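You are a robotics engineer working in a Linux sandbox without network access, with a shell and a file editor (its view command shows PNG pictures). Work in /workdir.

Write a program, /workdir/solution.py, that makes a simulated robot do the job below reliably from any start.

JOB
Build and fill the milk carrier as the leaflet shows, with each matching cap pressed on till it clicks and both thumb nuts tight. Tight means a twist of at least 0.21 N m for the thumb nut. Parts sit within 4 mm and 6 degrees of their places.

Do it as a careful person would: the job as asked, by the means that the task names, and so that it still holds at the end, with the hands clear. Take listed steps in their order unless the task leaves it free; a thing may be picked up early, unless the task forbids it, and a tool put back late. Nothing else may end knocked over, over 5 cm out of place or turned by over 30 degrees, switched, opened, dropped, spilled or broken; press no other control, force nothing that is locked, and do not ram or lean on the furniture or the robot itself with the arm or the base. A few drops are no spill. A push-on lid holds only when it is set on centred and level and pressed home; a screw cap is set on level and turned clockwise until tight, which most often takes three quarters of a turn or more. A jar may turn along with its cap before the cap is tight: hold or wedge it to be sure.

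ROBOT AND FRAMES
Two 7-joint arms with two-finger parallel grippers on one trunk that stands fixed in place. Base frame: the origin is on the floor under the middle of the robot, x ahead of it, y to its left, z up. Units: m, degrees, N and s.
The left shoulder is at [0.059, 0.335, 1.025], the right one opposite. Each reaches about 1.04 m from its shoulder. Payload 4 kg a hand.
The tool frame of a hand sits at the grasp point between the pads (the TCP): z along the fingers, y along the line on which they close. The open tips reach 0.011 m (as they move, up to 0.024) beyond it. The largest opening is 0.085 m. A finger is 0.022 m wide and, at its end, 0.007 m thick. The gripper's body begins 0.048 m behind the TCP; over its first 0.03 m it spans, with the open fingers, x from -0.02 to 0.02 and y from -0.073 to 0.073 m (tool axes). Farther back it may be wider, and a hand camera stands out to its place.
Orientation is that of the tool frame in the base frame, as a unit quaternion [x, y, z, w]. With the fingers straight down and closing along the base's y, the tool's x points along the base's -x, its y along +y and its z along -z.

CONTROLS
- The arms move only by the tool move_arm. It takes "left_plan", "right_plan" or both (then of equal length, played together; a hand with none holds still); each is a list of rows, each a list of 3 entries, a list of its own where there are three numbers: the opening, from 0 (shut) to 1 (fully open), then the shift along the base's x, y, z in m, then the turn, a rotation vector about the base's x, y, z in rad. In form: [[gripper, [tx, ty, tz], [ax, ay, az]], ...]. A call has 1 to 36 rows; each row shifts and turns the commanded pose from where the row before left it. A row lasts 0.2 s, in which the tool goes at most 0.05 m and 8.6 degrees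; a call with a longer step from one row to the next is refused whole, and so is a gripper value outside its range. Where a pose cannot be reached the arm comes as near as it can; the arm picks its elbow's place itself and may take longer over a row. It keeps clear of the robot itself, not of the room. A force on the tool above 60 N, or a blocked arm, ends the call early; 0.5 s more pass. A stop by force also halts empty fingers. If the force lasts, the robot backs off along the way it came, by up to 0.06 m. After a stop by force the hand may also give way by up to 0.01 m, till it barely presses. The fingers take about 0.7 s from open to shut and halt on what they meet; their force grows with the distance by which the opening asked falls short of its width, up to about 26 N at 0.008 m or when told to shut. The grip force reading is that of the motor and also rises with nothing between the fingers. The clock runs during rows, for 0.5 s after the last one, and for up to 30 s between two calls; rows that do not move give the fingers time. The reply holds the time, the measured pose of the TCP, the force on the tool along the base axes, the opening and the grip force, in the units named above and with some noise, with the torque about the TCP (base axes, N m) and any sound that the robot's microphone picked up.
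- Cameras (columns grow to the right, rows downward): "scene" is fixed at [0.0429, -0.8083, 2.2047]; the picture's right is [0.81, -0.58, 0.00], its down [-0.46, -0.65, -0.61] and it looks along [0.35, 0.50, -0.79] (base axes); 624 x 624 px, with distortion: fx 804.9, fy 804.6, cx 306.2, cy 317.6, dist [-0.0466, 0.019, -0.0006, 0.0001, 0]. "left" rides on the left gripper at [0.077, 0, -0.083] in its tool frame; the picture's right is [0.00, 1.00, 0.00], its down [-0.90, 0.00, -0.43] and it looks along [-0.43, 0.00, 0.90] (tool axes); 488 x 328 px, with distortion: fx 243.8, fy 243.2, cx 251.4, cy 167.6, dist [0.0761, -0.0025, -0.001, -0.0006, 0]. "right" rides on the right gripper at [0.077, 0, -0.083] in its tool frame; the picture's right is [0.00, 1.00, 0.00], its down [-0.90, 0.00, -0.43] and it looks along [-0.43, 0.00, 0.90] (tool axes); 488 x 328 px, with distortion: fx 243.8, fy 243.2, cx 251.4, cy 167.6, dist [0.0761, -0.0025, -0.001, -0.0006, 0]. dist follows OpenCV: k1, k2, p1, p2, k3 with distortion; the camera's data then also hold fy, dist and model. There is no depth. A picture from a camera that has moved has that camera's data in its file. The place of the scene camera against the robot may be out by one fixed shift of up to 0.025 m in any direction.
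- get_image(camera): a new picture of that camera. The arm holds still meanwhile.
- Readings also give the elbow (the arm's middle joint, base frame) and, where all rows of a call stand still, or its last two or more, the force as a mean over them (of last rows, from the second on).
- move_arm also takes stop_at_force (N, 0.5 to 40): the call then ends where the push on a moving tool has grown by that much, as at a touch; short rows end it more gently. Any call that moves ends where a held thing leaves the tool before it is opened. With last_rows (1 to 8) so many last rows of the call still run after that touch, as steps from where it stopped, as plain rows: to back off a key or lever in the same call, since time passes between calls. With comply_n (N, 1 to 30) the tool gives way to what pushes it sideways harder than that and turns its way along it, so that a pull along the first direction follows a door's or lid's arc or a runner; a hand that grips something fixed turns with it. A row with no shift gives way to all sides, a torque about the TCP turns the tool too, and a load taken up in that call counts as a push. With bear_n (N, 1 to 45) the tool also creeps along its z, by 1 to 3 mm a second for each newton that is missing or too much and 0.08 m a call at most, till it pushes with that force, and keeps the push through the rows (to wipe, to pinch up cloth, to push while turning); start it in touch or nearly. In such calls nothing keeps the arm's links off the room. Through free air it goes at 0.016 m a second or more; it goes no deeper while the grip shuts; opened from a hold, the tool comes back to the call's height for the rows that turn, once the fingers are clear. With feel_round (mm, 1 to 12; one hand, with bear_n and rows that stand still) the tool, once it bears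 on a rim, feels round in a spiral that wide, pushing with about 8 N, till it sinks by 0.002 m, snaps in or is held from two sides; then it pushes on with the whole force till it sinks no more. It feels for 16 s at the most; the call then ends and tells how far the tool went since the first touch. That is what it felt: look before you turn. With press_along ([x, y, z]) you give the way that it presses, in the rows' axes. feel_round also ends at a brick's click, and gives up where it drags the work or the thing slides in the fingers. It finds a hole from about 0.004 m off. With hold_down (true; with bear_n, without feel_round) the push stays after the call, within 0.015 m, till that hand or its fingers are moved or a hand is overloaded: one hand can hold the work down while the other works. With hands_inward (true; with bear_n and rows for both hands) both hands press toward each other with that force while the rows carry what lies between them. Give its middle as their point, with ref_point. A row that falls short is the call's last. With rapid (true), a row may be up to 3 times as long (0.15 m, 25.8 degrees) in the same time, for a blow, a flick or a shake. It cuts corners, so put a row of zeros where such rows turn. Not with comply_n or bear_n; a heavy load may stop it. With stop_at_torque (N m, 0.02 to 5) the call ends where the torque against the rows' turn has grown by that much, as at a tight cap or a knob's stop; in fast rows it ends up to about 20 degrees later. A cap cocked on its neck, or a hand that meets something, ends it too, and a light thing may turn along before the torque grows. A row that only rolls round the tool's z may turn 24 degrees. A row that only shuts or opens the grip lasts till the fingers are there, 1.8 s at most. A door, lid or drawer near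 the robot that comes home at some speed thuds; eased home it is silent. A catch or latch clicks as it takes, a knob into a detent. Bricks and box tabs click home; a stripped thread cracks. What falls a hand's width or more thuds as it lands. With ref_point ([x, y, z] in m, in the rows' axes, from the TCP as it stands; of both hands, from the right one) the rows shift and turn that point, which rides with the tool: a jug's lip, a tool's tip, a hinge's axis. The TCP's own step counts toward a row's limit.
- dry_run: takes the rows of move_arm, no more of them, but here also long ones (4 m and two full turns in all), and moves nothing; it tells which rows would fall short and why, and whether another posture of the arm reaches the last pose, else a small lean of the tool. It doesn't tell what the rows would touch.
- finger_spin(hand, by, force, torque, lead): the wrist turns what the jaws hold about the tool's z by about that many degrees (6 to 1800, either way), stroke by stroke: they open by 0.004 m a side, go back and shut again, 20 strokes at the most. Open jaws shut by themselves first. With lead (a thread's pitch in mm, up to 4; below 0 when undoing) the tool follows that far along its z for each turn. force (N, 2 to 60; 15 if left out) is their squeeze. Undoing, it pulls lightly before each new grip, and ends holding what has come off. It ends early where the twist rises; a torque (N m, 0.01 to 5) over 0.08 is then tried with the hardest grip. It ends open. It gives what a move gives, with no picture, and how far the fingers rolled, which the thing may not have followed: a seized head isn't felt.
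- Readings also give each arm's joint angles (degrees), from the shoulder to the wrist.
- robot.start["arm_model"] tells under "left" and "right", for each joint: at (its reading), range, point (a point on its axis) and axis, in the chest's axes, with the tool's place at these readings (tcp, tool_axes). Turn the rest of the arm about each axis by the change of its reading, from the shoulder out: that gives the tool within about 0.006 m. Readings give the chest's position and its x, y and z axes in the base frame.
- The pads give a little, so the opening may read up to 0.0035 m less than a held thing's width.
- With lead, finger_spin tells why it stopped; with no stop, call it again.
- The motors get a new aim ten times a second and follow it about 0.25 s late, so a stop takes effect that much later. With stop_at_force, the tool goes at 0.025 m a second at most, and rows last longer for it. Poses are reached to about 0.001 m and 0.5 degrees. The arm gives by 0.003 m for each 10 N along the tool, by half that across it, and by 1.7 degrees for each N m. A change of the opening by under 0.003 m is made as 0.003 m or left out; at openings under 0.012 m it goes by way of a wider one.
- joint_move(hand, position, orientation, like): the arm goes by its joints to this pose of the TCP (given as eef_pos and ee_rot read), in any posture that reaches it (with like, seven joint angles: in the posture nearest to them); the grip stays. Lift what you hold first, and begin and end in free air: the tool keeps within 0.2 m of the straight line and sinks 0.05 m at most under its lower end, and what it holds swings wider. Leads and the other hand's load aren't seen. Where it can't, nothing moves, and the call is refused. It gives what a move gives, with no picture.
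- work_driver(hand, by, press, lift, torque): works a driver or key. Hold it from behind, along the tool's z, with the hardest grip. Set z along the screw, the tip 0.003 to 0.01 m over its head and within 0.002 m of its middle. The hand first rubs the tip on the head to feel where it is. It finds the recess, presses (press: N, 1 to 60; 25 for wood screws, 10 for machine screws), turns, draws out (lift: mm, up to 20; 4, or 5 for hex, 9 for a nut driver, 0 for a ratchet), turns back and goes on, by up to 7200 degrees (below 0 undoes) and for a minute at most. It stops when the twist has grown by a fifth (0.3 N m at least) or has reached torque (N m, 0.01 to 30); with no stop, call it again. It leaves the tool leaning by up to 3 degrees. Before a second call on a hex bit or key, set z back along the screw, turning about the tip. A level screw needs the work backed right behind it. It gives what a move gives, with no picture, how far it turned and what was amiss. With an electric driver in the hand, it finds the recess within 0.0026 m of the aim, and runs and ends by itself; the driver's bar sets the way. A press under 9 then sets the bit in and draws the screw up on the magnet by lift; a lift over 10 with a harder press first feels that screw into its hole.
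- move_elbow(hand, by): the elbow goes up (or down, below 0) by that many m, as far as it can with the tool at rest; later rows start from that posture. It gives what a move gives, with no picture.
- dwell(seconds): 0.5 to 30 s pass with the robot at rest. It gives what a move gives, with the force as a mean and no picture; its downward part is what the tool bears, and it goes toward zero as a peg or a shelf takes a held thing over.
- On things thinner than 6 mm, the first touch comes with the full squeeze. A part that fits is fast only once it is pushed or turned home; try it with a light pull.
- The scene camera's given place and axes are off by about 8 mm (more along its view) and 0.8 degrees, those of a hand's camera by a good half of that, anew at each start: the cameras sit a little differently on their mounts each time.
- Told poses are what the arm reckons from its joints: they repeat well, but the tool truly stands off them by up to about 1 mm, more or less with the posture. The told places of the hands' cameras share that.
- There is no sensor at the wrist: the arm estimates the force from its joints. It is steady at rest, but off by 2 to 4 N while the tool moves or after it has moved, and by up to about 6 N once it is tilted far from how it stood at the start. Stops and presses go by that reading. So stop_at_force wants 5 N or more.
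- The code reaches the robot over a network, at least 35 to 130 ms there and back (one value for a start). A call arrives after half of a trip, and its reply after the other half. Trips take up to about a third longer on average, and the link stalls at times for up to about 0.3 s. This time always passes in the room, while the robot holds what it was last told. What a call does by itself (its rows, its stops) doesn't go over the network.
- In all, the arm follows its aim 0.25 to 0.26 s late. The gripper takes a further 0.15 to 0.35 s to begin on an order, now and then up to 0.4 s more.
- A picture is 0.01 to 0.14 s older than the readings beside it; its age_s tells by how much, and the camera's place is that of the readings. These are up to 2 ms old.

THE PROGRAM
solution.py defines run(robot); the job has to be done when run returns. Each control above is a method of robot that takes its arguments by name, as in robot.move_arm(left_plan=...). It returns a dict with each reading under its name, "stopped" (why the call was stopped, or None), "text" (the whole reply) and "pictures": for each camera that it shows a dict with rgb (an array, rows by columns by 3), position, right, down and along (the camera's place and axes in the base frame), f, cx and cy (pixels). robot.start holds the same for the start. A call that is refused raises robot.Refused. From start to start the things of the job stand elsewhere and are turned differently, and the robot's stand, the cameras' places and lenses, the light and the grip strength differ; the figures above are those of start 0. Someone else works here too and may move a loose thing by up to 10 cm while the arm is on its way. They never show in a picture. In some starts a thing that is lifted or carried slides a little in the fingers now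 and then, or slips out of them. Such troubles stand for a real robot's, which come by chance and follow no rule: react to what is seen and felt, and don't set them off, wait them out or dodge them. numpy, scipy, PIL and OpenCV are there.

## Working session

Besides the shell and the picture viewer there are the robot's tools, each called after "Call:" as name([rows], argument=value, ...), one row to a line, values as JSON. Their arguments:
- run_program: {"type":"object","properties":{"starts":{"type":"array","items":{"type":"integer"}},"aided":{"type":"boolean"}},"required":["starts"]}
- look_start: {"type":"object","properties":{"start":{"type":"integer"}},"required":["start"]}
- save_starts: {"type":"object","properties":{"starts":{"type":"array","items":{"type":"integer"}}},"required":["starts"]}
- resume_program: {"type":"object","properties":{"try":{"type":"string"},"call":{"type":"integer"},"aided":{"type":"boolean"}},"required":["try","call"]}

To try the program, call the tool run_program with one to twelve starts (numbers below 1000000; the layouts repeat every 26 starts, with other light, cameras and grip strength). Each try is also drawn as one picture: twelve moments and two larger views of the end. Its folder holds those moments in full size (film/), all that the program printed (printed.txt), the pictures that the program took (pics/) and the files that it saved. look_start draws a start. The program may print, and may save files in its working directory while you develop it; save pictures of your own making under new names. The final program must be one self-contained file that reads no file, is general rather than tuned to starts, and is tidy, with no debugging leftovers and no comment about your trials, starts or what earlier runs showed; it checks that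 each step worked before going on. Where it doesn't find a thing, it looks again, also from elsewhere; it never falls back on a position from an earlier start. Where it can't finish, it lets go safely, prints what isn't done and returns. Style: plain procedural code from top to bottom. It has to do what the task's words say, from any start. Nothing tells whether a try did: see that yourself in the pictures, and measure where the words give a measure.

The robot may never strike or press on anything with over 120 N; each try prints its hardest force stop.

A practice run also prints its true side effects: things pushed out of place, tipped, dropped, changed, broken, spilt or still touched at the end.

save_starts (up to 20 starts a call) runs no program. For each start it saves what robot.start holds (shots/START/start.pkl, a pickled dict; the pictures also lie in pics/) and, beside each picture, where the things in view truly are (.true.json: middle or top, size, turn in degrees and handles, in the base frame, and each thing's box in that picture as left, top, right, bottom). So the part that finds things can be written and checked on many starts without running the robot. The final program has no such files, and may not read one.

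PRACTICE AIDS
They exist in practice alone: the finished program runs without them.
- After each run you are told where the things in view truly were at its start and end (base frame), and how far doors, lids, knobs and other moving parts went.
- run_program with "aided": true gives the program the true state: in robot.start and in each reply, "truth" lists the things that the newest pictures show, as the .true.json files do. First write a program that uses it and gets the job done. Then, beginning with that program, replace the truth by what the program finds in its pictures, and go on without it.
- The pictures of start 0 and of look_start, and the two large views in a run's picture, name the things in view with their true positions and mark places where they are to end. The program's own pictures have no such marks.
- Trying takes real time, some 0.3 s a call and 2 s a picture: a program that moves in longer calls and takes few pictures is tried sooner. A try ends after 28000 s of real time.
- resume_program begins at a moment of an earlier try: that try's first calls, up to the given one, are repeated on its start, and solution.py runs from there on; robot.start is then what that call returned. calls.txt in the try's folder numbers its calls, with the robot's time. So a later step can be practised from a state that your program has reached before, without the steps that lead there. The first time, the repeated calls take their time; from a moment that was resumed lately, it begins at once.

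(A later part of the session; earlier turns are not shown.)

```bash
cd /workdir; cat src/e_look.py
```

```text
# ---------------------------------------------------------------- going places and looking

def is_held(side, name):
    return -0.005 < reading(side, "opening") - GRIPS[THINGS[name]["kind"]][0] < 0.008 and reading(side, "opening") > 0.002


def check_held(side):
    name = HANDS[side]["holds"]
    if name and not is_held(side, name):
        HANDS[side]["holds"] = None
        raise Dropped(name, side)


def elbow_room(side):
    return -placed(np.linalg.inv(STATE["wall"]), reading(side, "elbow"))[1]


def mind_elbow(side):
    """Raise an elbow that has swung out toward the wall."""
    shoulder = HANDS[side]["shoulder"]
    sideways = unit(np.cross([0, 0, 1], backed(tool(side), WRIST)[:3, 3] - shoulder))
    if elbow_room(side) < 0.12 and (reading(side, "elbow") - shoulder) @ sideways * (sideways @ STATE["wall"][:3, 1]) > 0.02:
        take_reply(STATE["robot"].move_elbow(hand=side, by=0.1))


def follow(side, corners):
    """Go through the corners, in shorter stretches the nearer the elbow is to the wall. Returns why the arm was stopped, or None."""
    hand, stopped = HANDS[side], None
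    path = between([hand["aim"], *np.repeat(corners, 2, axis=0)], 0.03 if hand["holds"] else 0.045)
    while len(path) and not stopped:
        count = int(np.clip((elbow_room(side) - 0.07) / 0.025, 2, 36))
        stopped, path = play({side: np.vstack([hand["aim"], path[:count]])}), path[count:]
        check_held(side)
        mind_elbow(side)
    return stopped


def go(side, goal, opening=None):
    """Travel to a pose through free air."""
    if opening is not None:
        HANDS[side]["opening"] = opening
    for _ in range(3):
        stopped = follow(side, route(side, goal))
        if not stopped:
            if not HANDS[side]["holds"]:
                HANDS[side]["aim"] = goal + 0.3 * (pose_of(side, tool(side), goal[3]) - goal)
            return
        move(side, within_reach(side, HANDS[side]["aim"] + 0.02 * UP), step=0.01)
    raise Trouble(f"the {side} arm was held up: {stopped}")


def parking(side):
    heading = azimuth(side, HANDS[side]["home"])
    return np.array([*(HANDS[side]["shoulder"][:2] + 0.38 * np.array([np.cos(heading), np.sin(heading)])), 1.1, heading, 0, -15 * DEG])


def park(side):
    if np.abs(HANDS[side]["aim"] - parking(side)).max() > 0.02:
        go(side, parking(side))


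def travel(side, goal, opening=None):
    park(other(side))
    go(side, goal, opening)


def viewpoint(side, target, distance, heading, roll, lean, needed):
    """The pose nearest to the wanted one from which a hand's camera looks at the target, and how far off it is."""
    options = np.array(list(itertools.product(np.arange(0, 0.2, 0.025), np.array([0, -30, 30, -60, 60]) * DEG,
                                              np.array([0, -45, 45, -90, 90]) * DEG, np.arange(-30, 41, 5) * DEG)))
    frames = np.tile(np.eye(4), (len(options), 1, 1))
    frames[:, :3, :3] = Rotation.from_euler("ZYZ", [heading, -lean, roll] + options[:, [1, 3, 2]] * [1, -1, 1]).as_matrix() @ DOWN
    eyes = target - (distance + options[:, :1]) * (frames[:, :3, :3] @ CAMERA_AXES[:, 2])
    frames[:, :3, 3] = eyes - frames[:, :3, :3] @ CAMERA_AT
    poses, costs = poses_of(side, frames), np.abs(options) @ [6, 1, 1, 1.5]
    outline, fixed = outline_of(side), boxes_but(HANDS[side]["holds"])
    good = (reach(side, poses) > 0.004) & (lowest(poses, outline) > STATE["ceiling"])
    for i in sorted(np.flatnonzero(good), key=costs.__getitem__)[:300]:
        if room(poses[i], outline, fixed)[0] > 0.025 and not (needed and hidden(eyes[i], target[None], boxes_of(needed), 0.004)[0]):
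            return poses[i], costs[i]
    return None, np.inf


def watch(target, distance, heading=None, roll=0.0, lean=26 * DEG, sides=None, past=()):
    """A list with a view of the target, past the named things, from the hand that does it best; empty if none can."""
    options = []
    for side in sides or STATE["sides"]:
        pose, cost = viewpoint(side, target, distance, azimuth(side, target) if heading is None else heading, roll, lean, list(past))
        options.append((cost + np.linalg.norm(target - HANDS[side]["shoulder"]), side, pose))
    _, side, pose = min(options, key=lambda option: option[0])
    if pose is None:
        return []
    travel(side, pose, None if HANDS[side]["holds"] else 0.0)
    return [snap(side)]


def by_distance(point, sides=SIDES):
    return sorted(sides, key=lambda side: np.linalg.norm(point[:3] - HANDS[side]["shoulder"]))


def learn_grey(views):
    for side in {view["camera"] for view in views}:
        STATE[side + " grey"] = table_grey([view for view in views if view["camera"] == side])
    for view in views:
        view.pop("colours", None)


def scene_middle():
    """The frame on the table at which the scene camera is aimed, with x away from the robot."""
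    scene = STATE["robot"].start["pictures"]["scene"]
    position, along = np.array(scene["position"]), np.array(scene["along"])
    middle = position + along * (TABLE - position[2]) / along[2]
    return frame(*middle, np.arctan2(middle[1], middle[0]))


def find_floor():
    """Look where the scene camera is aimed, and then around there, for the carrier's floor."""
    ahead, views = scene_middle(), []
    for offset in ((0, 0), (-0.05, -0.15), (-0.05, 0.15), (0.1, 0), (0, -0.3)):
        target = placed(ahead, [*offset, 0])
        views += watch(target, 0.45, sides=by_distance(target)[:1])
        found = search("floor", 1, views[-2:], target, 0.4, span=0.012, least=1.2, step=0.01)
        if found:
            flip = abs(wrapped(yaw_of(found[0]) - yaw_of(ahead))) > np.pi / 2
            add_thing("floor", "floor", found[0] @ frame(yaw=np.pi * flip))
            return views
    raise Trouble("the carrier's floor was not found")


def find_fixed(of_kind, views, middle, radius, **options):
    """Find a large thing, with more views of where it should be if these don't show it."""
    for distance, roll in ((0.45, 0), (0.5, 40 * DEG), (0.5, -40 * DEG), (None, None)):
        found = search(of_kind, 1, views, middle, radius, span=0.012, least=0.85, **options)
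        if found:
            return add_thing(of_kind, of_kind, found[0])
        views += watch(middle, distance, roll=roll) if distance else []
    raise Trouble(f"the {of_kind} was not found")


def find_loose(views):
    """Add the loose things that are still missing and that the views show. Returns whether all are known."""
    middle = placed(THINGS["table"]["at"], [0.25, -0.55, 0])
    for of_kind, count in LOOSE.items():
        missing = [name for name in (f"{of_kind} {k + 1}" for k in range(count)) if name not in THINGS]
        for name, where in zip(missing, search(of_kind, len(missing), views, middle, 0.62, least=1.35) if missing else []):
            add_thing(name, of_kind, where)
            if of_kind in ("bottle", "cap"):
                THINGS[name]["paint"] = paint_of(name, views)
                if not THINGS[name]["paint"]:
                    del THINGS[name]
    return sum(thing["kind"] in LOOSE for thing in THINGS.values()) == sum(LOOSE.values())


def complete(views):
    """Look over the table from more sides until all the loose things are known."""
    for roll in (50 * DEG, -50 * DEG, None):
        if find_loose(views):
            return
        for x, y in itertools.product((0.12, 0.35), (-0.12, -0.4, -0.7, -0.95)) if roll else ():
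            views += watch(placed(THINGS["table"]["at"], [x, y, 0]), 0.4, roll=roll)
    raise Trouble("some of the parts were not found")


def survey():
    """Find the floor, the rack and the furniture, and learn how the hands' cameras sit. Until it is seen, the wall is taken to be near."""
    THINGS.clear()
    STATE.update(ceiling=TABLE + 0.25, sides=SIDES, wall=frame(*HANDS["left"]["shoulder"], yaw_of(scene_middle())) @ frame(y=0.15))
    for side in SIDES:
        move(side, np.array([*HANDS[side]["aim"][:2], 1.1, *HANDS[side]["aim"][3:]]), parking(side), opening=0.0)
    views = find_floor()
    middle = THINGS["floor"]["at"][:3, 3]
    STATE["sides"] = [side for side in SIDES if np.linalg.norm(middle - HANDS[side]["shoulder"]) < 0.92] or by_distance(middle)[:1]
    for side, (roll, lean) in itertools.product(STATE["sides"], ((-80, 15), (0, 26), (80, 15))):
        views += watch(middle, 0.36, roll=roll * DEG, lean=lean * DEG, sides=[side])
    views = [view for view in views if view["camera"] in STATE["sides"]]
    learn_grey(views)
    calibrate(views)
    find_fixed("rack", views, middle, 0.45, step=0.008)
    for name, of_kind, y, z in RACK:
        add_thing(name, of_kind, THINGS["rack"]["at"] @ frame(0, y, z), "rack")
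    away = THINGS["rack"]["at"][:3, 3] - middle
    ahead = frame(*middle[:2], TABLE, np.arctan2(-away[0], away[1]))
    for y in (0.12, 0.36):
        views += watch(placed(ahead, [-0.1, y, 0]), 0.45, yaw_of(ahead))
    find_fixed("table", views, placed(ahead, [-0.22, 0.58, 0]), 0.25, step=0.012, yaws=yaw_of(ahead) + np.arange(-24, 25, 1.5) * DEG)
    table = STATE["wall"] = THINGS["table"]["at"]
    for x, y, lean in ((0.14, -0.12, 26), (0.3, -0.15, 35), (0.3, -0.5, 35), (0.1, -0.6, 26), (0.3, -0.85, 35), (0.1, -0.9, 26)):
        views += watch(placed(table, [x, y, 0]), 0.45, yaw_of(table), lean=lean * DEG)
    learn_grey(views)
    find_fixed("leaflet", views, placed(ahead, [0.22, 0, 0]), 0.25, step=0.008, yaws=yaw_of(table) + np.arange(-30, 31, 2) * DEG)
    align("rack", views, 0.003)
    STATE.update(ceiling=CRUISE, survey=views)
    complete(views)


def colour_fit(name, views):
    """How well the colours at a loose thing's place fit it; None where too little of that place is in view."""
    model, where = model_of(name), THINGS[name]["at"]
    hits, shown = probe(views, [cover_map(view, movables([name])) for view in views], model["probes"],
                        np.array([[*where[:3, 3], yaw_of(where)]]), not model["symmetry"])
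    weights = (shown[0] > 0) * model["probes"][:, 4]
    return (hits[0] / np.maximum(shown[0], 1)) @ weights / weights.sum() if weights.sum() > 0.75 else None


def search_colours(name, views, radius):
    """Look for a loose thing on the table around its last place. Returns whether it was found."""
    thing = THINGS.pop(name)
    for where in search(thing["kind"], 2, views, thing["at"][:3, 3], radius, least=1.35):
        THINGS[name] = dict(thing, at=where)
        if "paint" not in thing or paint_of(name, views) == thing["paint"]:
            return True
    THINGS[name] = thing
    return False


def find_again(name, views):
    """Look for a thing that isn't where it was: near there first, then farther off."""
    middle, views = np.array([*THINGS[name]["at"][:2, 3], TABLE]), list(views)
    if THINGS[name]["kind"] in LOOSE:
        for roll, radius in ((0, 0.15), (60, 0.15), (-60, 0.3), (0, 0.6)):
            views += watch(middle, 0.25 + 0.4 * radius, roll=roll * DEG)
            if search_colours(name, views, radius):
                return
    else:
        for rolls, radius, turn in (((0,), 0.03, 15), ((60, -60), 0.12, 35)):
            views = [view for roll in rolls for view in watch(middle, 0.42, roll=roll * DEG)]
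            if search_edges(name, views, radius, turn * DEG, [model_of(name)["height"]]):
                return
    raise Trouble(f"the {THINGS[name]['kind']} was not found again")


def find_settled(name, views):
    """Find where a thing has come to rest: on whatever lay below it, or else on the table nearby."""
    where, lowest_height = THINGS[name]["at"], model_of(name)["height"]
    THINGS[name]["on"] = None
    middle = np.array([*where[:2, 3], (where[2, 3] + TABLE) / 2 + np.ptp(model_of(name)["edges"][:, 2]) / 2])
    views = views + [view for roll in (55, -55) for view in watch(middle, 0.28, roll=roll * DEG)]
    found = search_edges(name, views, 0.02, 12 * DEG, np.arange(lowest_height, where[2, 3] + 0.01, 0.002))
    if not found or THINGS[name]["at"][2, 3] < lowest_height + 0.003:
        THINGS[name]["at"] = frame(*THINGS[name]["at"][:2, 3], lowest_height, yaw_of(THINGS[name]["at"]))
    if not found:
        find_again(name, views)


def loose_things():
    held = [hand["holds"] for hand in HANDS.values()]
    return [name for name, thing in THINGS.items() if thing["kind"] in LOOSE and not thing["on"] and name not in held]


def refresh(views):
    """Find the loose things again that the views show to have left their places. Returns whether there were any."""
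    gone = [name for name in loose_things() if (colour_fit(name, views) or 1) < 0.5]
    for name in gone:
        find_again(name, views)
    return bool(gone)


def locate(name, views, spans=(0.003, 0.012)):
    """Take a thing's exact place from the views. Returns whether they show it there."""
    before = THINGS[name]["at"]
    for span in spans:
        if align(name, views, span)[0] > 0.5:
            return True
        set_frame(name, before)
    return False
```

```bash
cd /workdir; cat src/f_handle.py
```

```text
# ---------------------------------------------------------------- taking and putting down

def apart(first, second):
    """The distance and the angle between two frames."""
    step = np.linalg.inv(first) @ second
    return np.linalg.norm(step[:3, 3]), np.linalg.norm(cv2.Rodrigues(step[:3, :3])[0])


def aim_at(side, where):
    """The pose for a tool frame near the hand's present one."""
    return pose_of(side, where, HANDS[side]["aim"][3])


def close_in(name, side, grip):
    """Bring the open hand over the thing, looking on the way. Returns whether the thing is still where it was."""
    width, spare = GRIPS[THINGS[name]["kind"]][:2]
    before = THINGS[name]["at"]
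    hover = pose_of(side, backed(before @ grip, HOVER))
    rise = CRUISE + 0.01 - lowest(hover, hand_boxes(width))[0]
    if rise > 0.02:
        travel(side, within_reach(side, hover + rise * UP), width + 2 * spare)
        if refresh([snap(side)]):
            return False
    travel(side, hover, width + 2 * spare)
    views = [snap(side)]
    if not locate(THINGS[name]["on"] or name, views):
        find_again(THINGS[name]["on"] or name, views)
        return False
    shift, turn = apart(before, THINGS[name]["at"])
    return shift < 0.006 and turn < 6 * DEG


def between_pads(side, name, planned):
    """A thing's frame in the tool frame, once the pads have centred and squared it."""
    grip = np.linalg.inv(tool(side)) @ THINGS[name]["at"]
    square = np.eye(4)
    square[:3, :3] = cv2.Rodrigues(np.cross(grip[:3, :3] @ planned[:3, 1], [0, 1, 0]))[0]
    grip = square @ grip
    return frame(y=-placed(grip, planned[:3, 3])[1]) @ grip


def let_go(side, of_kind):
    """Open the fingers a little and draw the hand back along them."""
    width, spare = GRIPS[of_kind][:2]
    HANDS[side]["holds"] = None
    move(side, opening=max(width + 2 * spare, 0.0125), rest=2)
    move(side, aim_at(side, backed(frame_of(HANDS[side]["aim"]), HOVER)), step=0.01, rest=1)


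def take(name, chosen):
    """Pick a thing up as planned. Returns whether it is in the hand."""
    side, grip, of_kind = chosen["side"], chosen["grip"], THINGS[name]["kind"]
    if not close_in(name, side, grip):
        return False
    at = THINGS[name]["at"] @ grip
    stopped = move(side, aim_at(side, backed(at, 0.8 * HOVER)), aim_at(side, at), step=0.005, rest=1, stop_at_force=8)
    if not stopped:
        move(side, opening=0.0, rest=2)
    if stopped or not is_held(side, name):
        let_go(side, of_kind)
        return False
    HANDS[side].update(holds=name, grip=between_pads(side, name, grip))
    THINGS[name]["on"] = None
    move(side, HANDS[side]["aim"] + GRIPS[of_kind][5] * UP, step=0.005, stop_at_force=20)
    check_held(side)
    return True


def holding_at(side, where):
    """The pose that brings the held thing to this frame."""
    return pose_of(side, where @ np.linalg.inv(HANDS[side]["grip"]))


def look_at_load(side, view):
    """Take from the view whether the held thing has slid along the fingers or turned between the pads.

    Of the flat boards and the bar the camera sees only the top, which doesn't tell; they right themselves as they go in.
    """
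    name, hand = HANDS[side]["holds"], HANDS[side]
    seen = None if THINGS[name]["kind"] in PLAIN else trace(dict(view, rim=-30), name, 0.001)
    if not seen:
        return
    lever = max(0.03, 0.6 * np.linalg.norm(hand["grip"][:3, 3]))
    slips = np.array(list(itertools.product(np.arange(-20, 35) * 0.0005, np.arange(-0.25, 0.25, 0.0005 / lever), np.arange(-2, 3) * 0.0005)))
    steps = np.tile(np.eye(4), (len(slips), 1, 1))
    steps[:, :3, :3] = Rotation.from_rotvec(slips[:, 1:2] * [0, 1, 0]).as_matrix()
    steps[:, :3, 3] = slips[:, [2, 1, 0]] * [1, 0, 1] + [0, 0, 0.012] - 0.012 * steps[:, :3, 2]
    points = placed(hand["grip"], seen["points"])
    moves = np.array([shifts(seen, view["tool"] @ step @ hand["grip"]) for step in (frame(z=0.002), frame(tilt=(0, 0.002 / lever)))])
    weights = np.minimum(np.abs(moves).max(0) / 2, 1) ** 2
    if THINGS[name]["kind"] == "end board":
        weights *= np.abs(seen["normal"][:, 1]) > 0.7
    use = weights > 0.1
    merit = np.concatenate([edge_match(view, view["tool"] @ some, points[use], seen["normal"][use], weights[use]) for some in np.array_split(steps, 20)])
    sizes = np.abs(slips * [1, lever, 1])
    best = np.argmax(merit - np.minimum(sizes[:, :2], 0.003).sum(1) * 30 - sizes @ [3, 3, 30])
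    if sizes[best, :2].max() > 0.0017 and merit[best] > merit[sizes[:, :2].max(1) < 0.0006].max() + 0.16:
        hand["grip"] = steps[best] @ hand["grip"]
        THINGS[name]["at"] = view["tool"] @ hand["grip"]


def put_down(side, spot):
    name = HANDS[side]["holds"]
    travel(side, holding_at(side, frame(z=0.035) @ spot))
    look_at_load(side, snap(side))
    move(side, holding_at(side, frame(z=0.008) @ spot), step=0.004, stop_at_force=8)
    move(side, holding_at(side, frame(z=-0.0015) @ spot), step=0.002, stop_at_force=8)
    let_go(side, THINGS[name]["kind"])
    THINGS[name]["at"] = spot
    views = [snap(side)]
    if not locate(name, views):
        find_again(name, views)


def recover(name, side):
    """Find a thing again that has left the fingers."""
    let_go(side, THINGS[name]["kind"])
    find_settled(name, [snap(side)])


def finished(floor):
    """The boxes of the carrier with all its boards, standing there."""
    boards = [seat @ KINDS[of_kind]["boxes"] for of_kind, seats in SEATS.items() if of_kind not in LOOSE for seat in seats]
    return floor @ np.concatenate([KINDS["floor"]["boxes"], *boards])


def surroundings(floor):
    """The boxes of the fixed things and of the carrier, once it is built there."""
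    return np.concatenate([boxes_of(["table", "leaflet", "rack"]), finished(floor)])


def free_spots(name, keep_clear):
    """Places on the open table for a loose thing, those with room around them and near the arms first."""
    model, table, views = model_of(name), THINGS["table"]["at"], STATE["survey"]
    yaws = np.arange(0, min(model["symmetry"], np.pi) or 0.1, 30 * DEG)
    spots = np.array([table @ frame(x, -y, model["height"] - TABLE, yaw) for x in np.arange(0.04, 0.4, 0.02) for y in np.arange(0.08, 1.1, 0.02) for yaw in yaws])
    distance = np.min([np.linalg.norm(spots[:, :2, 3] - HANDS[side]["shoulder"][:2], axis=1) for side in STATE["sides"]], axis=0)
    spots, distance = spots[distance < 0.82], distance[distance < 0.82]
    around = np.abs(model["boxes"][0, [0, 1], [0, 1]]).max() if not model["symmetry"] else model["boxes"][0, [0, 1], [0, 1]]
    hits, shown = probe(views, [cover_map(view, []) for view in views], probes((GREY, oblong(*(around + np.full(2, 0.02))), 0)),
                        np.column_stack([spots[:, :2, 3], np.full(len(spots), TABLE), np.arctan2(spots[:, 1, 0], spots[:, 0, 0])]), False)
    inside = np.linalg.inv(table) @ spots @ model["boxes"][0]
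    on_table = ((hits > 0.3 * shown).all(1) | (inside[:, 1, 3] > -0.7)) & (inside[:, 0, 3] - np.abs(inside[:, 0, :3]).sum(1) > 0.015)
    spots, distance = spots[on_table], distance[on_table]
    fixed = np.concatenate([boxes_but(name, "table"), boxes_of(["table"])[:1], keep_clear])
    free = np.concatenate([gaps(spots[first:first + 300, None] @ model["boxes"][:4], fixed, 0.07) for first in range(0, len(spots), 300)])
    merit = free - 0.25 * np.maximum(np.abs(distance - 0.56) - 0.1, 0) - 0.02 * np.linalg.norm(spots[:, :2, 3] - THINGS[name]["at"][:2, 3], axis=1)
    return [spots[i] for i in np.argsort(-merit) if free[i] > 0.015]


def put_away(side):
    """Set the held thing down on a free spot of the table, from which it can be taken afresh."""
    name, floor = HANDS[side]["holds"], THINGS["floor"]["at"]
    of_kind = THINGS[name]["kind"]
    for spot in free_spots(name, finished(floor)):
        ways = np.array([frame(z=0.035) @ spot, spot]) @ turns_of(of_kind)[:, None]
        merit = rate(side, of_kind, ways @ np.linalg.inv(HANDS[side]["grip"]), -1, boxes_but(name))
        if merit.max() > 0.007:
            return put_down(side, ways[np.argmax(merit), -1])
    raise Trouble(f"there is no free spot for the {of_kind}")


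def set_aside(name, floor, keep_clear=NOTHING, seats=None, depth=0):
    """Move a loose thing to a spot from which it can go to one of its seats, once the carrier stands at `floor`."""
    of_kind = THINGS[name]["kind"]
    for _ in range(5):
        where, chosen = THINGS[name]["at"], None
        if plan(of_kind, where, [[where]], boxes_but(name)):
            for spot in free_spots(name, np.concatenate([finished(floor), keep_clear]))[:160:2]:
                chosen = plan(of_kind, where, [[frame(z=0.035) @ spot, spot]], boxes_but(name))
                if chosen and plan_seating(of_kind, spot, seats or SEATS[of_kind], floor, surroundings(floor)):
                    break
                chosen = None
        try:
            if chosen and take(name, chosen):
                return put_down(chosen["side"], chosen["way"][-1])
        except Dropped as dropped:
            recover(*dropped.args)
        if not chosen:
            near = [each for each in loose_things() if each != name and gaps(boxes_of([name])[None], boxes_of([each]), 0.08)[0] < 0.08]
            if not near or depth > 1:
                break
            tallest = max(near, key=lambda each: np.ptp(model_of(each)["edges"][:, 2]) - apart(where, THINGS[each]["at"])[0])
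            set_aside(tallest, floor, keep_clear, depth=depth + 1)
    raise Trouble(f"the {of_kind} could not be moved to a better place")


# ---------------------------------------------------------------- making room to work

def drawn(where, pivot, distance):
    """The bar's frame once its middle is drawn so far along its y, about a pivot on its axis."""
    return where @ frame(pivot) @ frame(yaw=-distance / pivot) @ frame(-pivot)


def rake_path(side, frames, fixed):
    """Poses that bring the open fingers down behind the bar and draw it through the frames; None if there is no room."""
    best, most = None, 0.0015
    frames = [frames[0] @ frame(y=-0.006), *frames, frames[-1] @ frame(y=-0.004)]
    for place, first, last in itertools.product((0, -0.02, 0.02), np.arange(10, 46, 5) * DEG, np.arange(0, 41, 10) * DEG):
        stops = []
        for where, lean in zip(frames, (first, *np.linspace(first, last, len(frames) - 2), last)):
            behind = 0.0085 + 0.011 * np.tan(lean) + 0.011 * np.cos(lean)
            stops.append(tips_at(where @ frame(place, -behind, 0.004 + 0.011 * np.sin(lean), -90 * DEG), lean, RAKE))
        path = poses_of(side, np.array([backed(stops[0], HOVER), *stops, backed(stops[-1], HOVER)]))
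        inside = reach(side, path).min()
        if inside > 0.002:
            merit = min(room(path, hand_boxes(RAKE), fixed, 0.004).min(), inside) - 0.001 * first - 0.01 * abs(place)
            if merit > most:
                best, most = path, merit
    return best


def ease_of_bar(where, later):
    """How well the bar can be taken from there."""
    chosen = plan_seating("bar", where, SEATS["bar"], THINGS["floor"]["at"], later) or plan("bar", where, [[where]], later)
    return chosen["merit"] if chosen else -1.0


def draw_in(name, later):
    """Where the bar lies too far off to be taken, draw it nearer with the open fingers."""
    for _ in range(6):
        if THINGS[name]["at"][:2, 1] @ THINGS[name]["at"][:2, 3] > 0:
            THINGS[name]["at"] = THINGS[name]["at"] @ frame(yaw=np.pi)
        where, options = THINGS[name]["at"], []
        present = ease_of_bar(where, later)
        if present > 0.01:
            return
        for pivot in (10, 0.25, -0.25, 0.12, -0.12):
            for distance in np.arange(0.01, min(0.2, 0.6 * abs(pivot)), 0.01):
                frames = np.array([drawn(where, pivot, part) for part in np.linspace(0, distance, 6)])
                swept = frames @ KINDS["bar"]["boxes"][0]
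                if gaps(swept[None, -1:], later[2:])[0] < 0.004:
                    break
                in_way = [each for each in loose_things() if each != name and gaps(boxes_of([each])[None], swept)[0] < 0.012]
                ease = ease_of_bar(frames[-1], later)
                options.append((ease - 0.02 * distance - 0.003 * len(in_way), frames, swept, in_way))
                if ease > 0.015:
                    break
        for merit, frames, swept, in_way in sorted(options, key=lambda option: -option[0])[:12]:
            if merit < present + 0.002 and present > 0:
                return
            paths = {side: rake_path(side, frames, boxes_but(name, *in_way)) for side in STATE["sides"]}
            side = next((side for side in by_distance(frames[-1, :3, 3], paths) if paths[side] is not None), None)
            if side:
                break
        else:
            return
        if in_way:
            set_aside(in_way[0], THINGS["floor"]["at"], swept)
            continue
        travel(side, paths[side][0], RAKE)
        views = [snap(side)]
        if locate(name, views) and apart(where, THINGS[name]["at"])[0] < 0.004:
            move(side, *paths[side][1:-1], step=0.005, turn=3 * DEG, stop_at_force=10)
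            move(side, aim_at(side, backed(frame_of(HANDS[side]["aim"]), HOVER)), step=0.01, rest=1)
            THINGS[name]["at"], views = frames[-1], [snap(side)]
        if not locate(name, views):
            find_again(name, views)


def is_workable(floor):
    """Whether the arms reach every seat of the boards and nuts with the floor standing there."""
    for of_kind in ("end board", "side board", "nut"):
        for seat in SEATS[of_kind]:
            sources = [floor @ seat] if of_kind == "nut" else [THINGS["rack"]["at"] @ frame(0, y, z) for _, k, y, z in RACK if k == of_kind]
            chosen = plan_seating(of_kind, sources[0], [seat], floor, NOTHING)
            if not chosen or chosen["merit"] < 0.014:
                return False
    return True


def working_place():
    """Where the floor is to stand: where it is, or else near the table's front edge, beside the rack."""
    floor, table = THINGS["floor"]["at"], THINGS["table"]["at"]
    if is_workable(floor):
        return floor
    beside = (np.linalg.inv(table) @ THINGS["rack"]["at"])[1, 3] - 0.2
    places = [table @ frame(0.12, beside - shift, 0.016, 4 * DEG) for shift in np.arange(0, 0.12, 0.005)]
    return next(place for place in places if gaps((place @ KINDS["floor"]["boxes"])[None], boxes_of(["rack"]))[0] > 0.02)


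def floor_path(goal, count):
    start = THINGS["floor"]["at"]
    turn = wrapped(yaw_of(goal) - yaw_of(start))
    return np.array([frame(*(start[:3, 3] + t * (goal - start)[:3, 3]), yaw_of(start) + t * turn) for t in np.linspace(0, 1, count)])


def shift_floor(goal):
    """Take the floor by its two rods and carry it to the goal, just above the table."""
    views = watch(THINGS["floor"]["at"][:3, 3], 0.33)
    if not locate("floor", views):
        return find_again("floor", views)
    if refresh(views):
        return
    grips, costs = grips_of("floor")
    path, holds = floor_path(goal, 28), {}
    for side, y in zip(SIDES, (ROD, -ROD)):
        options = np.concatenate([frame(0, y, 0, yaw) @ grips for yaw in (0, np.pi / 6, -np.pi / 6)])
        merit = rate(side, "floor", path[[0, -1]] @ options[:, None], 0, boxes_but(*members("floor"))) - np.tile(costs, 3)
        if not np.isfinite(merit.max()):
            raise Trouble("the rods of the floor are out of reach")
        holds[side] = options[np.argmax(merit)]
    for side in by_distance(HANDS["left"]["aim"]):
        go(side, pose_of(side, backed(path[0] @ holds[side], HOVER)), 0.026)
    if locate("floor", [snap(side) for side in SIDES]) and apart(path[0], THINGS["floor"]["at"])[0] < 0.006:
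        path = floor_path(goal, 28)
        stopped = [move(side, aim_at(side, path[0] @ holds[side]), step=0.005, stop_at_force=8) for side in SIDES]
        if not any(stopped):
            for side in SIDES:
                HANDS[side]["opening"] = 0.0
            play({side: np.tile(HANDS[side]["aim"], (6, 1)) for side in SIDES})
            if all(is_held(side, "floor") for side in SIDES):
                lifted = np.array([frame(z=0.003) @ path[0], *(frame(z=0.006) @ path), frame(z=0.003) @ path[-1], path[-1], path[-1]])
                play({side: np.vstack([HANDS[side]["aim"], poses_of(side, lifted @ holds[side])]) for side in SIDES}, stop_at_force=25)
                left, right = (placed(tool(side) @ np.linalg.inv(holds[side]), [0, y, 0]) for side, y in zip(SIDES, (ROD, -ROD)))
                set_frame("floor", frame(*(left + right)[:2] / 2, TABLE + 0.016, np.arctan2((right - left)[0], (left - right)[1])))
        for side in SIDES:
            let_go(side, "floor")
        locate("floor", [snap(side) for side in SIDES])


def make_room():
    """Move the floor to where the arms can work on it, and move the loose things that would be out of their reach."""
    goal = working_place()
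    for _ in range(4):
        if apart(goal, THINGS["floor"]["at"])[0] < 0.008:
            break
        swept = floor_path(goal, 6) @ KINDS["floor"]["boxes"][0]
        for name in loose_things():
            if gaps(boxes_of([name])[None], swept)[0] < 0.012:
                set_aside(name, goal, swept)
        shift_floor(goal)
    floor = THINGS["floor"]["at"]
    later = np.concatenate([surroundings(floor), [floor @ box(-0.055, 0.055, -0.07, 0.07, 0, 0.145)]])
    for name in loose_things():
        of_kind, where = THINGS[name]["kind"], THINGS[name]["at"]
        if of_kind == "bar":
            draw_in(name, later)
        elif not plan(of_kind, where, [[where]], later, np.arange(-30, 31, 5)):
            set_aside(name, floor)
```

```bash
cd /workdir; cat src/g_build.py; cat dev/hooks.py dev/wrapper.py dev/make.py dev/b1.py dev/off.py
```

```text
# ---------------------------------------------------------------- building

TAPS = [(0, 0), (0, 0.8), (0, -0.8), (1.3, 0), (-1.3, 0), (0, 1.6), (0, -1.6), (1.3, 0.8), (-1.3, -0.8), (1.3, -0.8), (-1.3, 0.8),
        (2.6, 0), (-2.6, 0), (0, 2.4), (0, -2.4)]
TIGHT = 0.3


def held_at(side):
    return THINGS[HANDS[side]["holds"]]["at"]


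def steer(side, where):
    """Bring the held part to this frame, going by the arm's readings."""
    for _ in range(4):
        now = held_at(side)
        shift, turn = where[:3, 3] - now[:3, 3], apart(now, where)[1]
        if np.linalg.norm(shift * [1, 1, 0.3]) < 0.00045 and turn < 0.45 * DEG:
            return
        aim, step = HANDS[side]["aim"], where @ np.linalg.inv(now) if turn > 0.3 * DEG else frame(*shift)
        share = 1.0 if np.linalg.norm(shift) > 0.002 else 0.6
        if move(side, aim + share * (aim_at(side, step @ frame_of(aim)) - aim), step=0.004, turn=3 * DEG, stop_at_force=8):
            return


def line_up(side, base, where):
    """Hold the part at this frame on the base, going by what the camera sees of both. Returns whether the carrier is where it was."""
    views = [snap(side)]
    look_at_load(side, views[0])
    if not locate("floor", views):
        find_again("floor", views)
        return False
    if base != "floor":
        locate(base, views, (0.002,))
    steer(side, THINGS[base]["at"] @ where)
    return True


def height_over(side, seat):
    return held_at(side)[2, 3] - seat[2, 3]


def lower(side, seat, height, force=8):
    """Lower the held part to this height over its seat. Returns the height that it came to."""
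    move(side, HANDS[side]["aim"] - UP * (height_over(side, seat) - height), step=0.004, rest=1, stop_at_force=force)
    check_held(side)
    return height_over(side, seat)


def tap_in(side, seat, goal, slack):
    """Lower the held part to a height over its seat, and feel for the way by light taps where it catches."""
    caught, tap = lower(side, seat, goal - 0.001), 0
    while caught > goal + slack:
        if tap == len(TAPS):
            return False
        move(side, HANDS[side]["aim"] + 0.003 * UP, step=0.003)
        steer(side, seat @ frame(*np.array(TAPS[tap]) / 1000, caught + 0.002))
        height = lower(side, seat, goal - 0.001, 8 if tap else 14)
        caught, tap = (height, 0) if height < caught - 0.0025 else (caught, tap + 1)
    return True


def push_home(side, seat):
    """Push the held part down into its seat. It may have slid down in the fingers, so it is in once it has passed the last place where it can catch."""
    if not tap_in(side, seat, 0.0, {"end board": 0.006, "nut": 0.008, "bar": 0.012}.get(THINGS[HANDS[side]["holds"]]["kind"], 0.024)):
        return False
    lower(side, seat, -0.012, 10)
    return True


def press_on(side, seat):
    """Set the held cap on its bottle and press it. Returns whether it clicked."""
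    clicks = STATE["clicks"]
    lower(side, seat, -0.004)
    if STATE["clicks"] == clicks:
        lower(side, seat, -0.02, 35)
    return STATE["clicks"] > clicks


def spin(side, name, degrees, torque):
    """Turn the nut between the fingers. Returns whether the twist rose to the torque."""
    HANDS[side].update(holds=None, opening=0.042)
    reply = take_reply(STATE["robot"].finger_spin(hand=side, by=degrees, force=15, torque=torque, lead=1.0))
    HANDS[side]["aim"] = read_pose(side)
    height = (np.linalg.inv(THINGS["floor"]["at"]) @ THINGS[name]["at"])[2, 3]
    THINGS[name]["at"] = frame(z=-min(reply["fingers rolled"] / 360000, height - 0.176)) @ THINGS[name]["at"]
    return "torque asked" in str(reply["stopped"])


def tighten(name):
    """Run a started nut down and make it tight."""
    where = THINGS[name]["at"]
    chosen = plan("nut", where, [[where]], boxes_but(name, "floor"), (0,))
    if not chosen:
        raise Trouble("a thumb nut is out of reach")
    side = chosen["side"]
    travel(side, pose_of(side, backed(where @ chosen["grip"], HOVER)), 0.042)
    if not locate("floor", [snap(side)]):
        raise Trouble("the carrier is not where it was")
    move(side, aim_at(side, THINGS[name]["at"] @ chosen["grip"] @ frame(z=-0.001)), step=0.005, rest=1, stop_at_force=8)
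    tight = any(spin(side, name, 1080, TIGHT) for _ in range(3))
    let_go(side, "nut")
    if not tight:
        raise Trouble("a thumb nut did not come tight")


def insert(side, base, way):
    """Lead the held part along its way on the base and make it fast. Returns whether it got there."""
    of_kind = THINGS[HANDS[side]["holds"]]["kind"]
    travel(side, holding_at(side, THINGS[base]["at"] @ way[0]))
    if not line_up(side, base, way[0]):
        return False
    for where in way[1:-1]:
        move(side, holding_at(side, THINGS[base]["at"] @ where), step=0.004, turn=4 * DEG, stop_at_force=8)
        check_held(side)
        if not line_up(side, base, where):
            return False
    if of_kind == "short divider":
        if not (tap_in(side, THINGS[base]["at"] @ way[-1], 0.046, 0.008) and line_up(side, base, way[-1] @ frame(z=0.045))):
            return False
    return (press_on if of_kind == "cap" else push_home)(side, THINGS[base]["at"] @ way[-1])


def withdraw(side, base, way):
    """Lift the held part back along its way."""
    for where in THINGS[base]["at"] @ way[-2::-1]:
        if where[2, 3] > held_at(side)[2, 3]:
            move(side, HANDS[side]["aim"] + UP * (where - held_at(side))[2, 3], step=0.004, stop_at_force=25)
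            move(side, holding_at(side, where), step=0.004, turn=4 * DEG, stop_at_force=8)
    check_held(side)


def is_at(name, where):
    """Whether a thing is at this frame, as nearly as the leaflet asks."""
    step = np.linalg.inv(where) @ THINGS[name]["at"]
    symmetry = model_of(name)["symmetry"]
    return max(np.linalg.norm(step[:2, 3]), abs(step[2, 3])) < 0.004 and (not symmetry or abs(wrapped(yaw_of(step), symmetry)) < 5 * DEG)


def bring(name, side, base, way):
    """Put the held part in its place, let it go and look at it. Returns whether it went in; if not, it is set down on the table."""
    of_kind = THINGS[name]["kind"]
    for _ in range(2):
        if insert(side, base, way):
            THINGS[name].update(on="floor", at=THINGS[base]["at"] @ way[-1])
            if of_kind == "nut":
                spin(side, name, 1440, 0.08)
            let_go(side, of_kind)
            views = [snap(side)]
            locate("floor", views)
            if not (locate(name, views, (0.003,)) and is_at(name, THINGS[base]["at"] @ way[-1])):
                find_settled(name, views)
            return True
        withdraw(side, base, way)
    put_away(side)
    return False


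def seat_part(of_kind, seat, paint=None, base="floor"):
    """Bring a part of this kind, and of this colour, to its seat on the base."""
    for _ in range(10):
        names = [name for name, thing in THINGS.items() if thing["kind"] == of_kind and thing["on"] != "floor" and thing.get("paint") == paint]
        where, went_in = THINGS[base]["at"], False
        options = [(plan_seating(of_kind, THINGS[name]["at"], [seat], where, boxes_but(name)), name) for name in names]
        chosen, name = max(options, key=lambda option: option[0]["merit"] if option[0] else -np.inf)
        try:
            if chosen:
                went_in = take(name, chosen) and bring(name, chosen["side"], base, np.linalg.inv(where) @ chosen["way"])
            elif of_kind == "bar" and not plan(of_kind, THINGS[name]["at"], [[THINGS[name]["at"]]], boxes_but(name)):
                draw_in(name, boxes_but(name))
            else:
                set_aside(name, THINGS["floor"]["at"], seats=[np.linalg.inv(THINGS["floor"]["at"]) @ where @ seat])
        except Dropped as dropped:
            recover(*dropped.args)
            went_in = of_kind not in ("cap", "nut")
        if went_in:
            THINGS[name]["on"] = "floor" if is_at(name, THINGS[base]["at"] @ seat) else None
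        if THINGS[name]["on"] == "floor":
            return
    raise Trouble(f"the {of_kind} could not be seated")


def named(of_kind):
    return sorted(name for name, thing in THINGS.items() if thing["kind"] == of_kind)


def steps():
    """The leaflet's steps after the floor, in their order."""
    for of_kind in ("end board", "long divider", "side board", "short divider", "block"):
        for seat in SEATS[of_kind]:
            yield of_kind, seat
    for x, y, paint in BOTTLE_SEATS:
        yield "bottle", frame(x, y), paint
    for name in named("bottle"):
        yield "cap", frame(z=0.128), THINGS[name]["paint"], name
    for of_kind in ("bar", "nut"):
        for seat in SEATS[of_kind]:
            yield of_kind, seat


def build():
    """Do the steps that are left. Both nuts are started before either is tightened, so that the bar stays level."""
    for step in itertools.islice(steps(), len(members("floor")) - 1, None):
        seat_part(*step)
    first, second = sorted(named("nut"), key=lambda name: apart(tool("left"), THINGS[name]["at"])[0])
    for name in (first, second, first):
        tighten(name)


def clear_hands():
    """Set down what a hand still holds, and draw both hands back."""
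    for side in sorted(SIDES, key=lambda side: not HANDS[side]["holds"]):
        try:
            if HANDS[side]["holds"]:
                put_away(side)
            park(side)
        except Dropped as dropped:
            recover(*dropped.args)
            park(side)


def give_up(reason):
    """Lower what is still held until it rests, let it go and tell what is left to do."""
    for side, hand in HANDS.items():
        if hand["holds"]:
            move(side, hand["aim"] + UP * (TABLE - hand["aim"][2]), step=0.004, stop_at_force=8)
            let_go(side, THINGS[hand["holds"]]["kind"])
        if hand["aim"][2] < 1.05:
            move(side, within_reach(side, hand["aim"] + UP * (1.05 - hand["aim"][2])), step=0.005, stop_at_force=8)
    seated = [THINGS[name]["kind"] for name in members("floor")[1:]]
    left = [f"{len(seats) - seated.count(of_kind)} x {of_kind}" for of_kind, seats in SEATS.items() if seated.count(of_kind) < len(seats)]
    print(f"Not finished: {reason}. Not in place: {', '.join(left) or 'nothing'}. The thumb nuts are not known to be tight.")


def run(robot):
    begin(robot)
    reason, done = None, False
    for _ in range(4):
        try:
            if "survey" in STATE:
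                clear_hands()
                complete(STATE["survey"])
            else:
                survey()
            if not done:
                make_room()
                build()
                done = True
            return clear_hands()
        except (Trouble, robot.Refused) as trouble:
            reason = trouble
    if not done:
        give_up(reason)
# development hooks, exec'd after src in the same namespace
import time,pickle,os,sys,traceback
np.set_printoptions(precision=4,suppress=True,linewidth=200)
LOG=open('log.txt','w',buffering=1)
MINWALL=[9];CALLS=[0];PICS=[0];VIEWS=[]
def log(*a): print(f"[{CALLS[0]} t{STATE['reply'].get('clock',0):.0f} p{PICS[0]}]",*a,file=LOG)
def r3(x,n=1): return np.round(np.asarray(x,float),n).tolist()
def fr(f): return f"{r3(f[:3,3]*1000)} rot{r3(Rotation.from_matrix(f[:3,:3]).as_rotvec()/DEG)}"
class Spy:
    def __init__(s,r): s._r=r;s.start=r.start;s.Refused=r.Refused
    def __getattr__(s,n):
        f=getattr(s._r,n)
        def g(**k):
            t=time.time();rep=f(**k);CALLS[0]+=1
            if n=='get_image': PICS[0]+=1
            else:
                opts={a:b for a,b in k.items() if 'plan' not in a};sides=[h for h in SIDES if h+'_plan' in k or k.get('hand')==h]
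                extra={a:b for a,b in rep.items() if not a.startswith(('left','right','chest')) and a not in('text','pictures','truth','clock','stopped')}
                for h in sides:
                    w=''
                    if 'table' in THINGS: w=-placed(np.linalg.inv(THINGS['table']['at']),rep[h+'_elbow'])[1];MINWALL[0]=min(MINWALL[0],w);w=f"wall {w:.2f}"
                    print(f"   [{CALLS[0]} t{rep['clock']:.0f}] {n} {h} {len(k.get(h+'_plan',[]))} {opts} pos{r3(np.array(rep[h+'_eef_pos'])*1000)} F{r3(rep[h+'_ft_force'])} op{rep[h+'_opening']*1000:.1f} j7 {rep[h+'_joint angles'][6]} ez{rep[h+'_elbow'][2]:.2f} {w} {(rep['stopped'] or '')[:75]} {({a:b for a,b in extra.items() if not a.startswith('stopped')}) or ''}",file=LOG)
            if 'truth' in rep: STATE['truth']=rep['truth']
            return rep
        return g
def overlay(v,names=None,z=2):
    im=cv2.resize(np.clip(v['image'][:,:,::-1]*1.2,0,255).astype(np.uint8),None,fx=z,fy=z,interpolation=cv2.INTER_CUBIC)
    for n in names or THINGS:
        s=trace(v,n,0.001)
        if not s: continue
        pl,w=peaks(s,np.zeros(len(s['pixels'])),1.5)
        for p,a,b in zip(s['pixels'],pl,w):
            cv2.circle(im,tuple((((p+.5)*z-.5)*16).astype(int).tolist()),14,(0,255,0) if b>.3 and abs(a)<.8 else (255,0,255),-1,cv2.LINE_AA,4)
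    return im
def state(full=False):
    import copy
    return copy.deepcopy({'things':THINGS,'hands':HANDS,'state':{k:v for k,v in STATE.items() if k not in('robot','reply') and (full or k!='survey')},'calls':CALLS[0],'pics':PICS[0]})
def checkpoint(tag=''):
    os.makedirs('ck',exist_ok=True);pickle.dump(state(True),open(f'ck/{CALLS[0]}.pkl','wb'));log('CHECKPOINT',CALLS[0],tag)
def restore(robot,path):
    c=pickle.load(open(path,'rb'));STATE.clear();STATE.update(c['state'],robot=robot,reply=robot.start);THINGS.clear();THINGS.update(c['things']);HANDS.update(c['hands']);CALLS[0]=c['calls'];PICS[0]=c['pics']
_snap=snap
def snap(camera):
    v=_snap(camera);v['n']=PICS[0];os.makedirs('v',exist_ok=True)
    pickle.dump((dict(v,image=v['image'].astype(np.uint8)),state()),open(f"v/{PICS[0]}.pkl",'wb'));return v
def wrap(name,before=None,after=None):
    if name not in globals(): return
    f=globals()[name]
    def g(*a,**k):
        c=before(*a,**k) if before else None;t=time.process_time()
        r=f(*a,**k)
        if after: after(r,c,time.process_time()-t,*a,**k)
        return r
    globals()[name]=g
def _al(r,c,t,name,views,span,*a,**k):
    if a and len(a[0])==1: return
    if name!='trial' and len(views)<4 and STATE.get('ceiling')==CRUISE: log('align',name,[v.get('n') for v in views],span,'share %.2f'%r[0],'sig',r3(r[1]*1000,2),'d',fr(np.linalg.inv(c)@THINGS[name]['at']))
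wrap('align',lambda name,*a,**k:THINGS[name]['at'].copy(),_al)
wrap('search',None,lambda r,c,t,k,n,*a,**kw:log('search',k,n,[r3(w[:2,3]*1000,0) for w in r],'%.1fs'%t))
wrap('plan',None,lambda r,c,t,n,*a,**kw:CPU.update(plan=CPU.get('plan',0)+t))
CPU={}
wrap('take',lambda n,r:log('TAKE',n,r['side'],round(r['merit']*1000,1),'grip',fr(r['grip']),'to',fr(r['way'][-1])),lambda r,*a:log('took',r))
wrap('set_aside',lambda n,*a,**k:log('SET ASIDE',n),lambda *a,**k:checkpoint_here('aside'))
wrap('find_again',lambda n,*a:log('FIND AGAIN',n))
wrap('shift_floor',lambda g:log('SLIDE',fr(g)))
wrap('route',None,lambda r,c,t,*a:log('route %.1fs'%t) if t>1.5 else 0)
wrap('calibrate',None,lambda r,c,t,*a:log('mounts',[r3(HANDS[s]['mount']*1000) for s in SIDES]))
def truth_errors():
    out=[]
    for t in STATE.get('truth',STATE['robot'].start.get('truth',[])):
        for key,k in (('floor','floor'),('end b','end board'),('side b','side board'),('long','long divider'),('short','short divider'),('block','block'),('bottle','bottle'),('bar','bar'),('nut','nut')):
            if key in t['name']:
                c=[(placed(T['at'],[0,0.003 if k=='end board' else 0,0])[:2]-t['centre'][:2])*1000 for T in THINGS.values() if T['kind']==k]
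                out.append(round(float(min(np.linalg.norm(c,axis=1))),1) if c else None)
    return out

def checkpoint_here(tag=''):
    take_reply(STATE['robot'].dwell(seconds=0.5));checkpoint(tag)
def guarded(f,*a):
    try: f(*a);return True
    except Exception: print(traceback.format_exc()[-80:]);log(traceback.format_exc().strip().split("\n")[-1]);open("trace.txt","a").write(traceback.format_exc());checkpoint_here('failed');snap('scene')
wrap('seat_part',lambda k,s,*a:log('SEAT',k,fr(s)),lambda r,c,t,k,*a:checkpoint_here('seated '+k))
wrap('lower',None,lambda r,c,t,side,seat,*a:log('part',fr(np.linalg.inv(seat)@held_at(side))))
wrap('steer',None,lambda r,c,t,side,w:log('steered',fr(np.linalg.inv(w)@held_at(side))))

def _ll(r,c,t,side,view):
    d=np.linalg.inv(c)@HANDS[side]['grip']
    if np.abs(d-np.eye(4)).max()>1e-6: log('SLID',HANDS[side]['holds'],fr(d))
wrap('look_at_load',lambda side,v:HANDS[side]['grip'].copy(),_ll)

def _rec(name,side):
    log('DROPPED',name,fr(THINGS[name]['at']),'floor',fr(THINGS['floor']['at']),STATE['reply'].get('heard'));print('DROP',name,CALLS[0],'z',round((THINGS[name]['at'][2,3]-TABLE)*1000));checkpoint_here('dropped');snap('scene')
wrap('recover',_rec)
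wrap('withdraw',lambda *a:(log('WITHDRAW'),print('WD',CALLS[0])))
wrap('find_again',lambda n,*a:print('FA',n,CALLS[0]))
wrap('find_settled',lambda n,*a:(log('FIND SETTLED',n),print('FS',n,CALLS[0])),lambda r,c,t,n,*a:log('settled',fr(THINGS[n]['at']),'%.0fs'%t))
wrap('put_away',lambda *a:(log('PUT AWAY'),print('PA',CALLS[0])))
wrap('survey',None,lambda *a:checkpoint_here('survey'))
wrap('make_room',None,lambda *a:checkpoint_here('room'))
wrap('tighten',None,lambda r,c,t,n:log('TIGHT',n))
def _tr(s,*a):
    Exception.__init__(s,*a)
    if type(s) is Trouble:
        print('TROUBLE',CALLS[0],str(a[0])[:70]);log('TROUBLE',a[0]);open('trace.txt','a').write(''.join(traceback.format_stack()[-14:]));checkpoint('trouble')
Trouble.__init__=_tr
_run=run
def run(robot):
    robot=Spy(robot)
    if robot.start.get('clock',0)>1:
        begin(robot);restore(robot,open('/workdir/dev/resume.txt').read().strip());globals()['begin']=lambda r:None
        STATE.setdefault('clicks',0);STATE.setdefault('wall',THINGS['table']['at'])
        _ch=clear_hands
        def first(): globals()['clear_hands']=_ch
        globals()['clear_hands']=first
        if len(members('floor'))>1: globals()['make_room']=lambda:None
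    guarded(_run,robot)
    print(CALLS,PICS,round(time.process_time()),'wall',round(MINWALL[0],2))
import sys,glob,re
parts=[open(f).read().strip('\n') for f in sorted(glob.glob('/workdir/src/*.py'))]
text='\n\n\n'.join(parts)+'\n'
if len(sys.argv)>1:
    text+='\n\n'+open('/workdir/dev/hooks.py').read()+'\n'+open('/workdir/dev/wrapper.py').read()
    for extra in sys.argv[2:]: text+='\n'+open(extra).read()
open('/workdir/solution.py','w').write(text)
print(len(text.splitlines()),'lines')
exec(open('/workdir/dev/vis.py').read())
def load(i):
    d,V=setup(i);L=pickle.load(open(f'/tmp/lay{i}.pkl','rb'))
    THINGS.update({k:dict(v,on='rack' if any(k==r[0] for r in RACK) else None) for k,v in L['things'].items() if v['kind']!='bottle'})
    for s in SIDES: HANDS[s]['mount']=L['mount'][s]
    for j,t in enumerate([t for t in d['truth'] if 'bottle' in t['name']]): add_thing(f'bottle {j+1}','bottle',frame(*t['centre'][:2],TABLE));THINGS[f'bottle {j+1}']['paint']='red' if 'cacao' in t['name'] else 'green'
    return d,V
if __name__=='__main__':
    d,V=load(int(sys.argv[1]));S=[v for v in V if v['tag']=='survey']
    v=S[-1]
    mont([overlay(v,z=3),cv2.resize(cmap(v),None,fx=1.5,fy=1.5,interpolation=cv2.INTER_NEAREST)],1,'/tmp/m.png',1)
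import sys,os;sys.path.insert(0,'/workdir/dev');os.chdir('/tmp')
exec(open('/workdir/dev/head.py').read())
from mont import mont
class R0: start={}
def ck(run,n): restore(R0,f'/workdir/runs/{run}/ck/{n}.pkl')
def loadv(run,n):
    v,c=pickle.load(open(f'/workdir/runs/{run}/v/{n}.pkl','rb'));v['image']=v['image'].astype(np.float32);THINGS.clear();THINGS.update(c['things']);HANDS.update(c['hands']);STATE.update(c['state']);STATE['reply']={};return v
def top(extra=(),s=900):
    T=np.linalg.inv(THINGS['table']['at']);im=np.full((int(.62*s),int(1.2*s),3),60,np.uint8)
    def draw(B,col):
        for b in B:
            c=(T@b@np.array(list(itertools.product((-1,1),(-1,1),(-1,1),(1,)))).T).T
            cv2.polylines(im,[cv2.convexHull(np.c_[-c[:,1]*s+20,(.6-c[:,0])*s].astype(np.int32))],True,col,1)
    for n,t in THINGS.items(): draw(boxes_of([n])[:4] if t['kind'] in LOOSE else boxes_of([n]),{'red':(0,0,255),'green':(0,255,0)}.get(t.get('paint'),(255,255,255)))
    for B,col in extra: draw(B,col)
    return im
def fix_old():
    for t in THINGS.values(): t.setdefault('on','floor' if t.get('seated') else None)
_lv=loadv
def loadv(run,n): v=_lv(run,n);fix_old();return v
_ck=ck
def ck(run,n): _ck(run,n);fix_old()
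```

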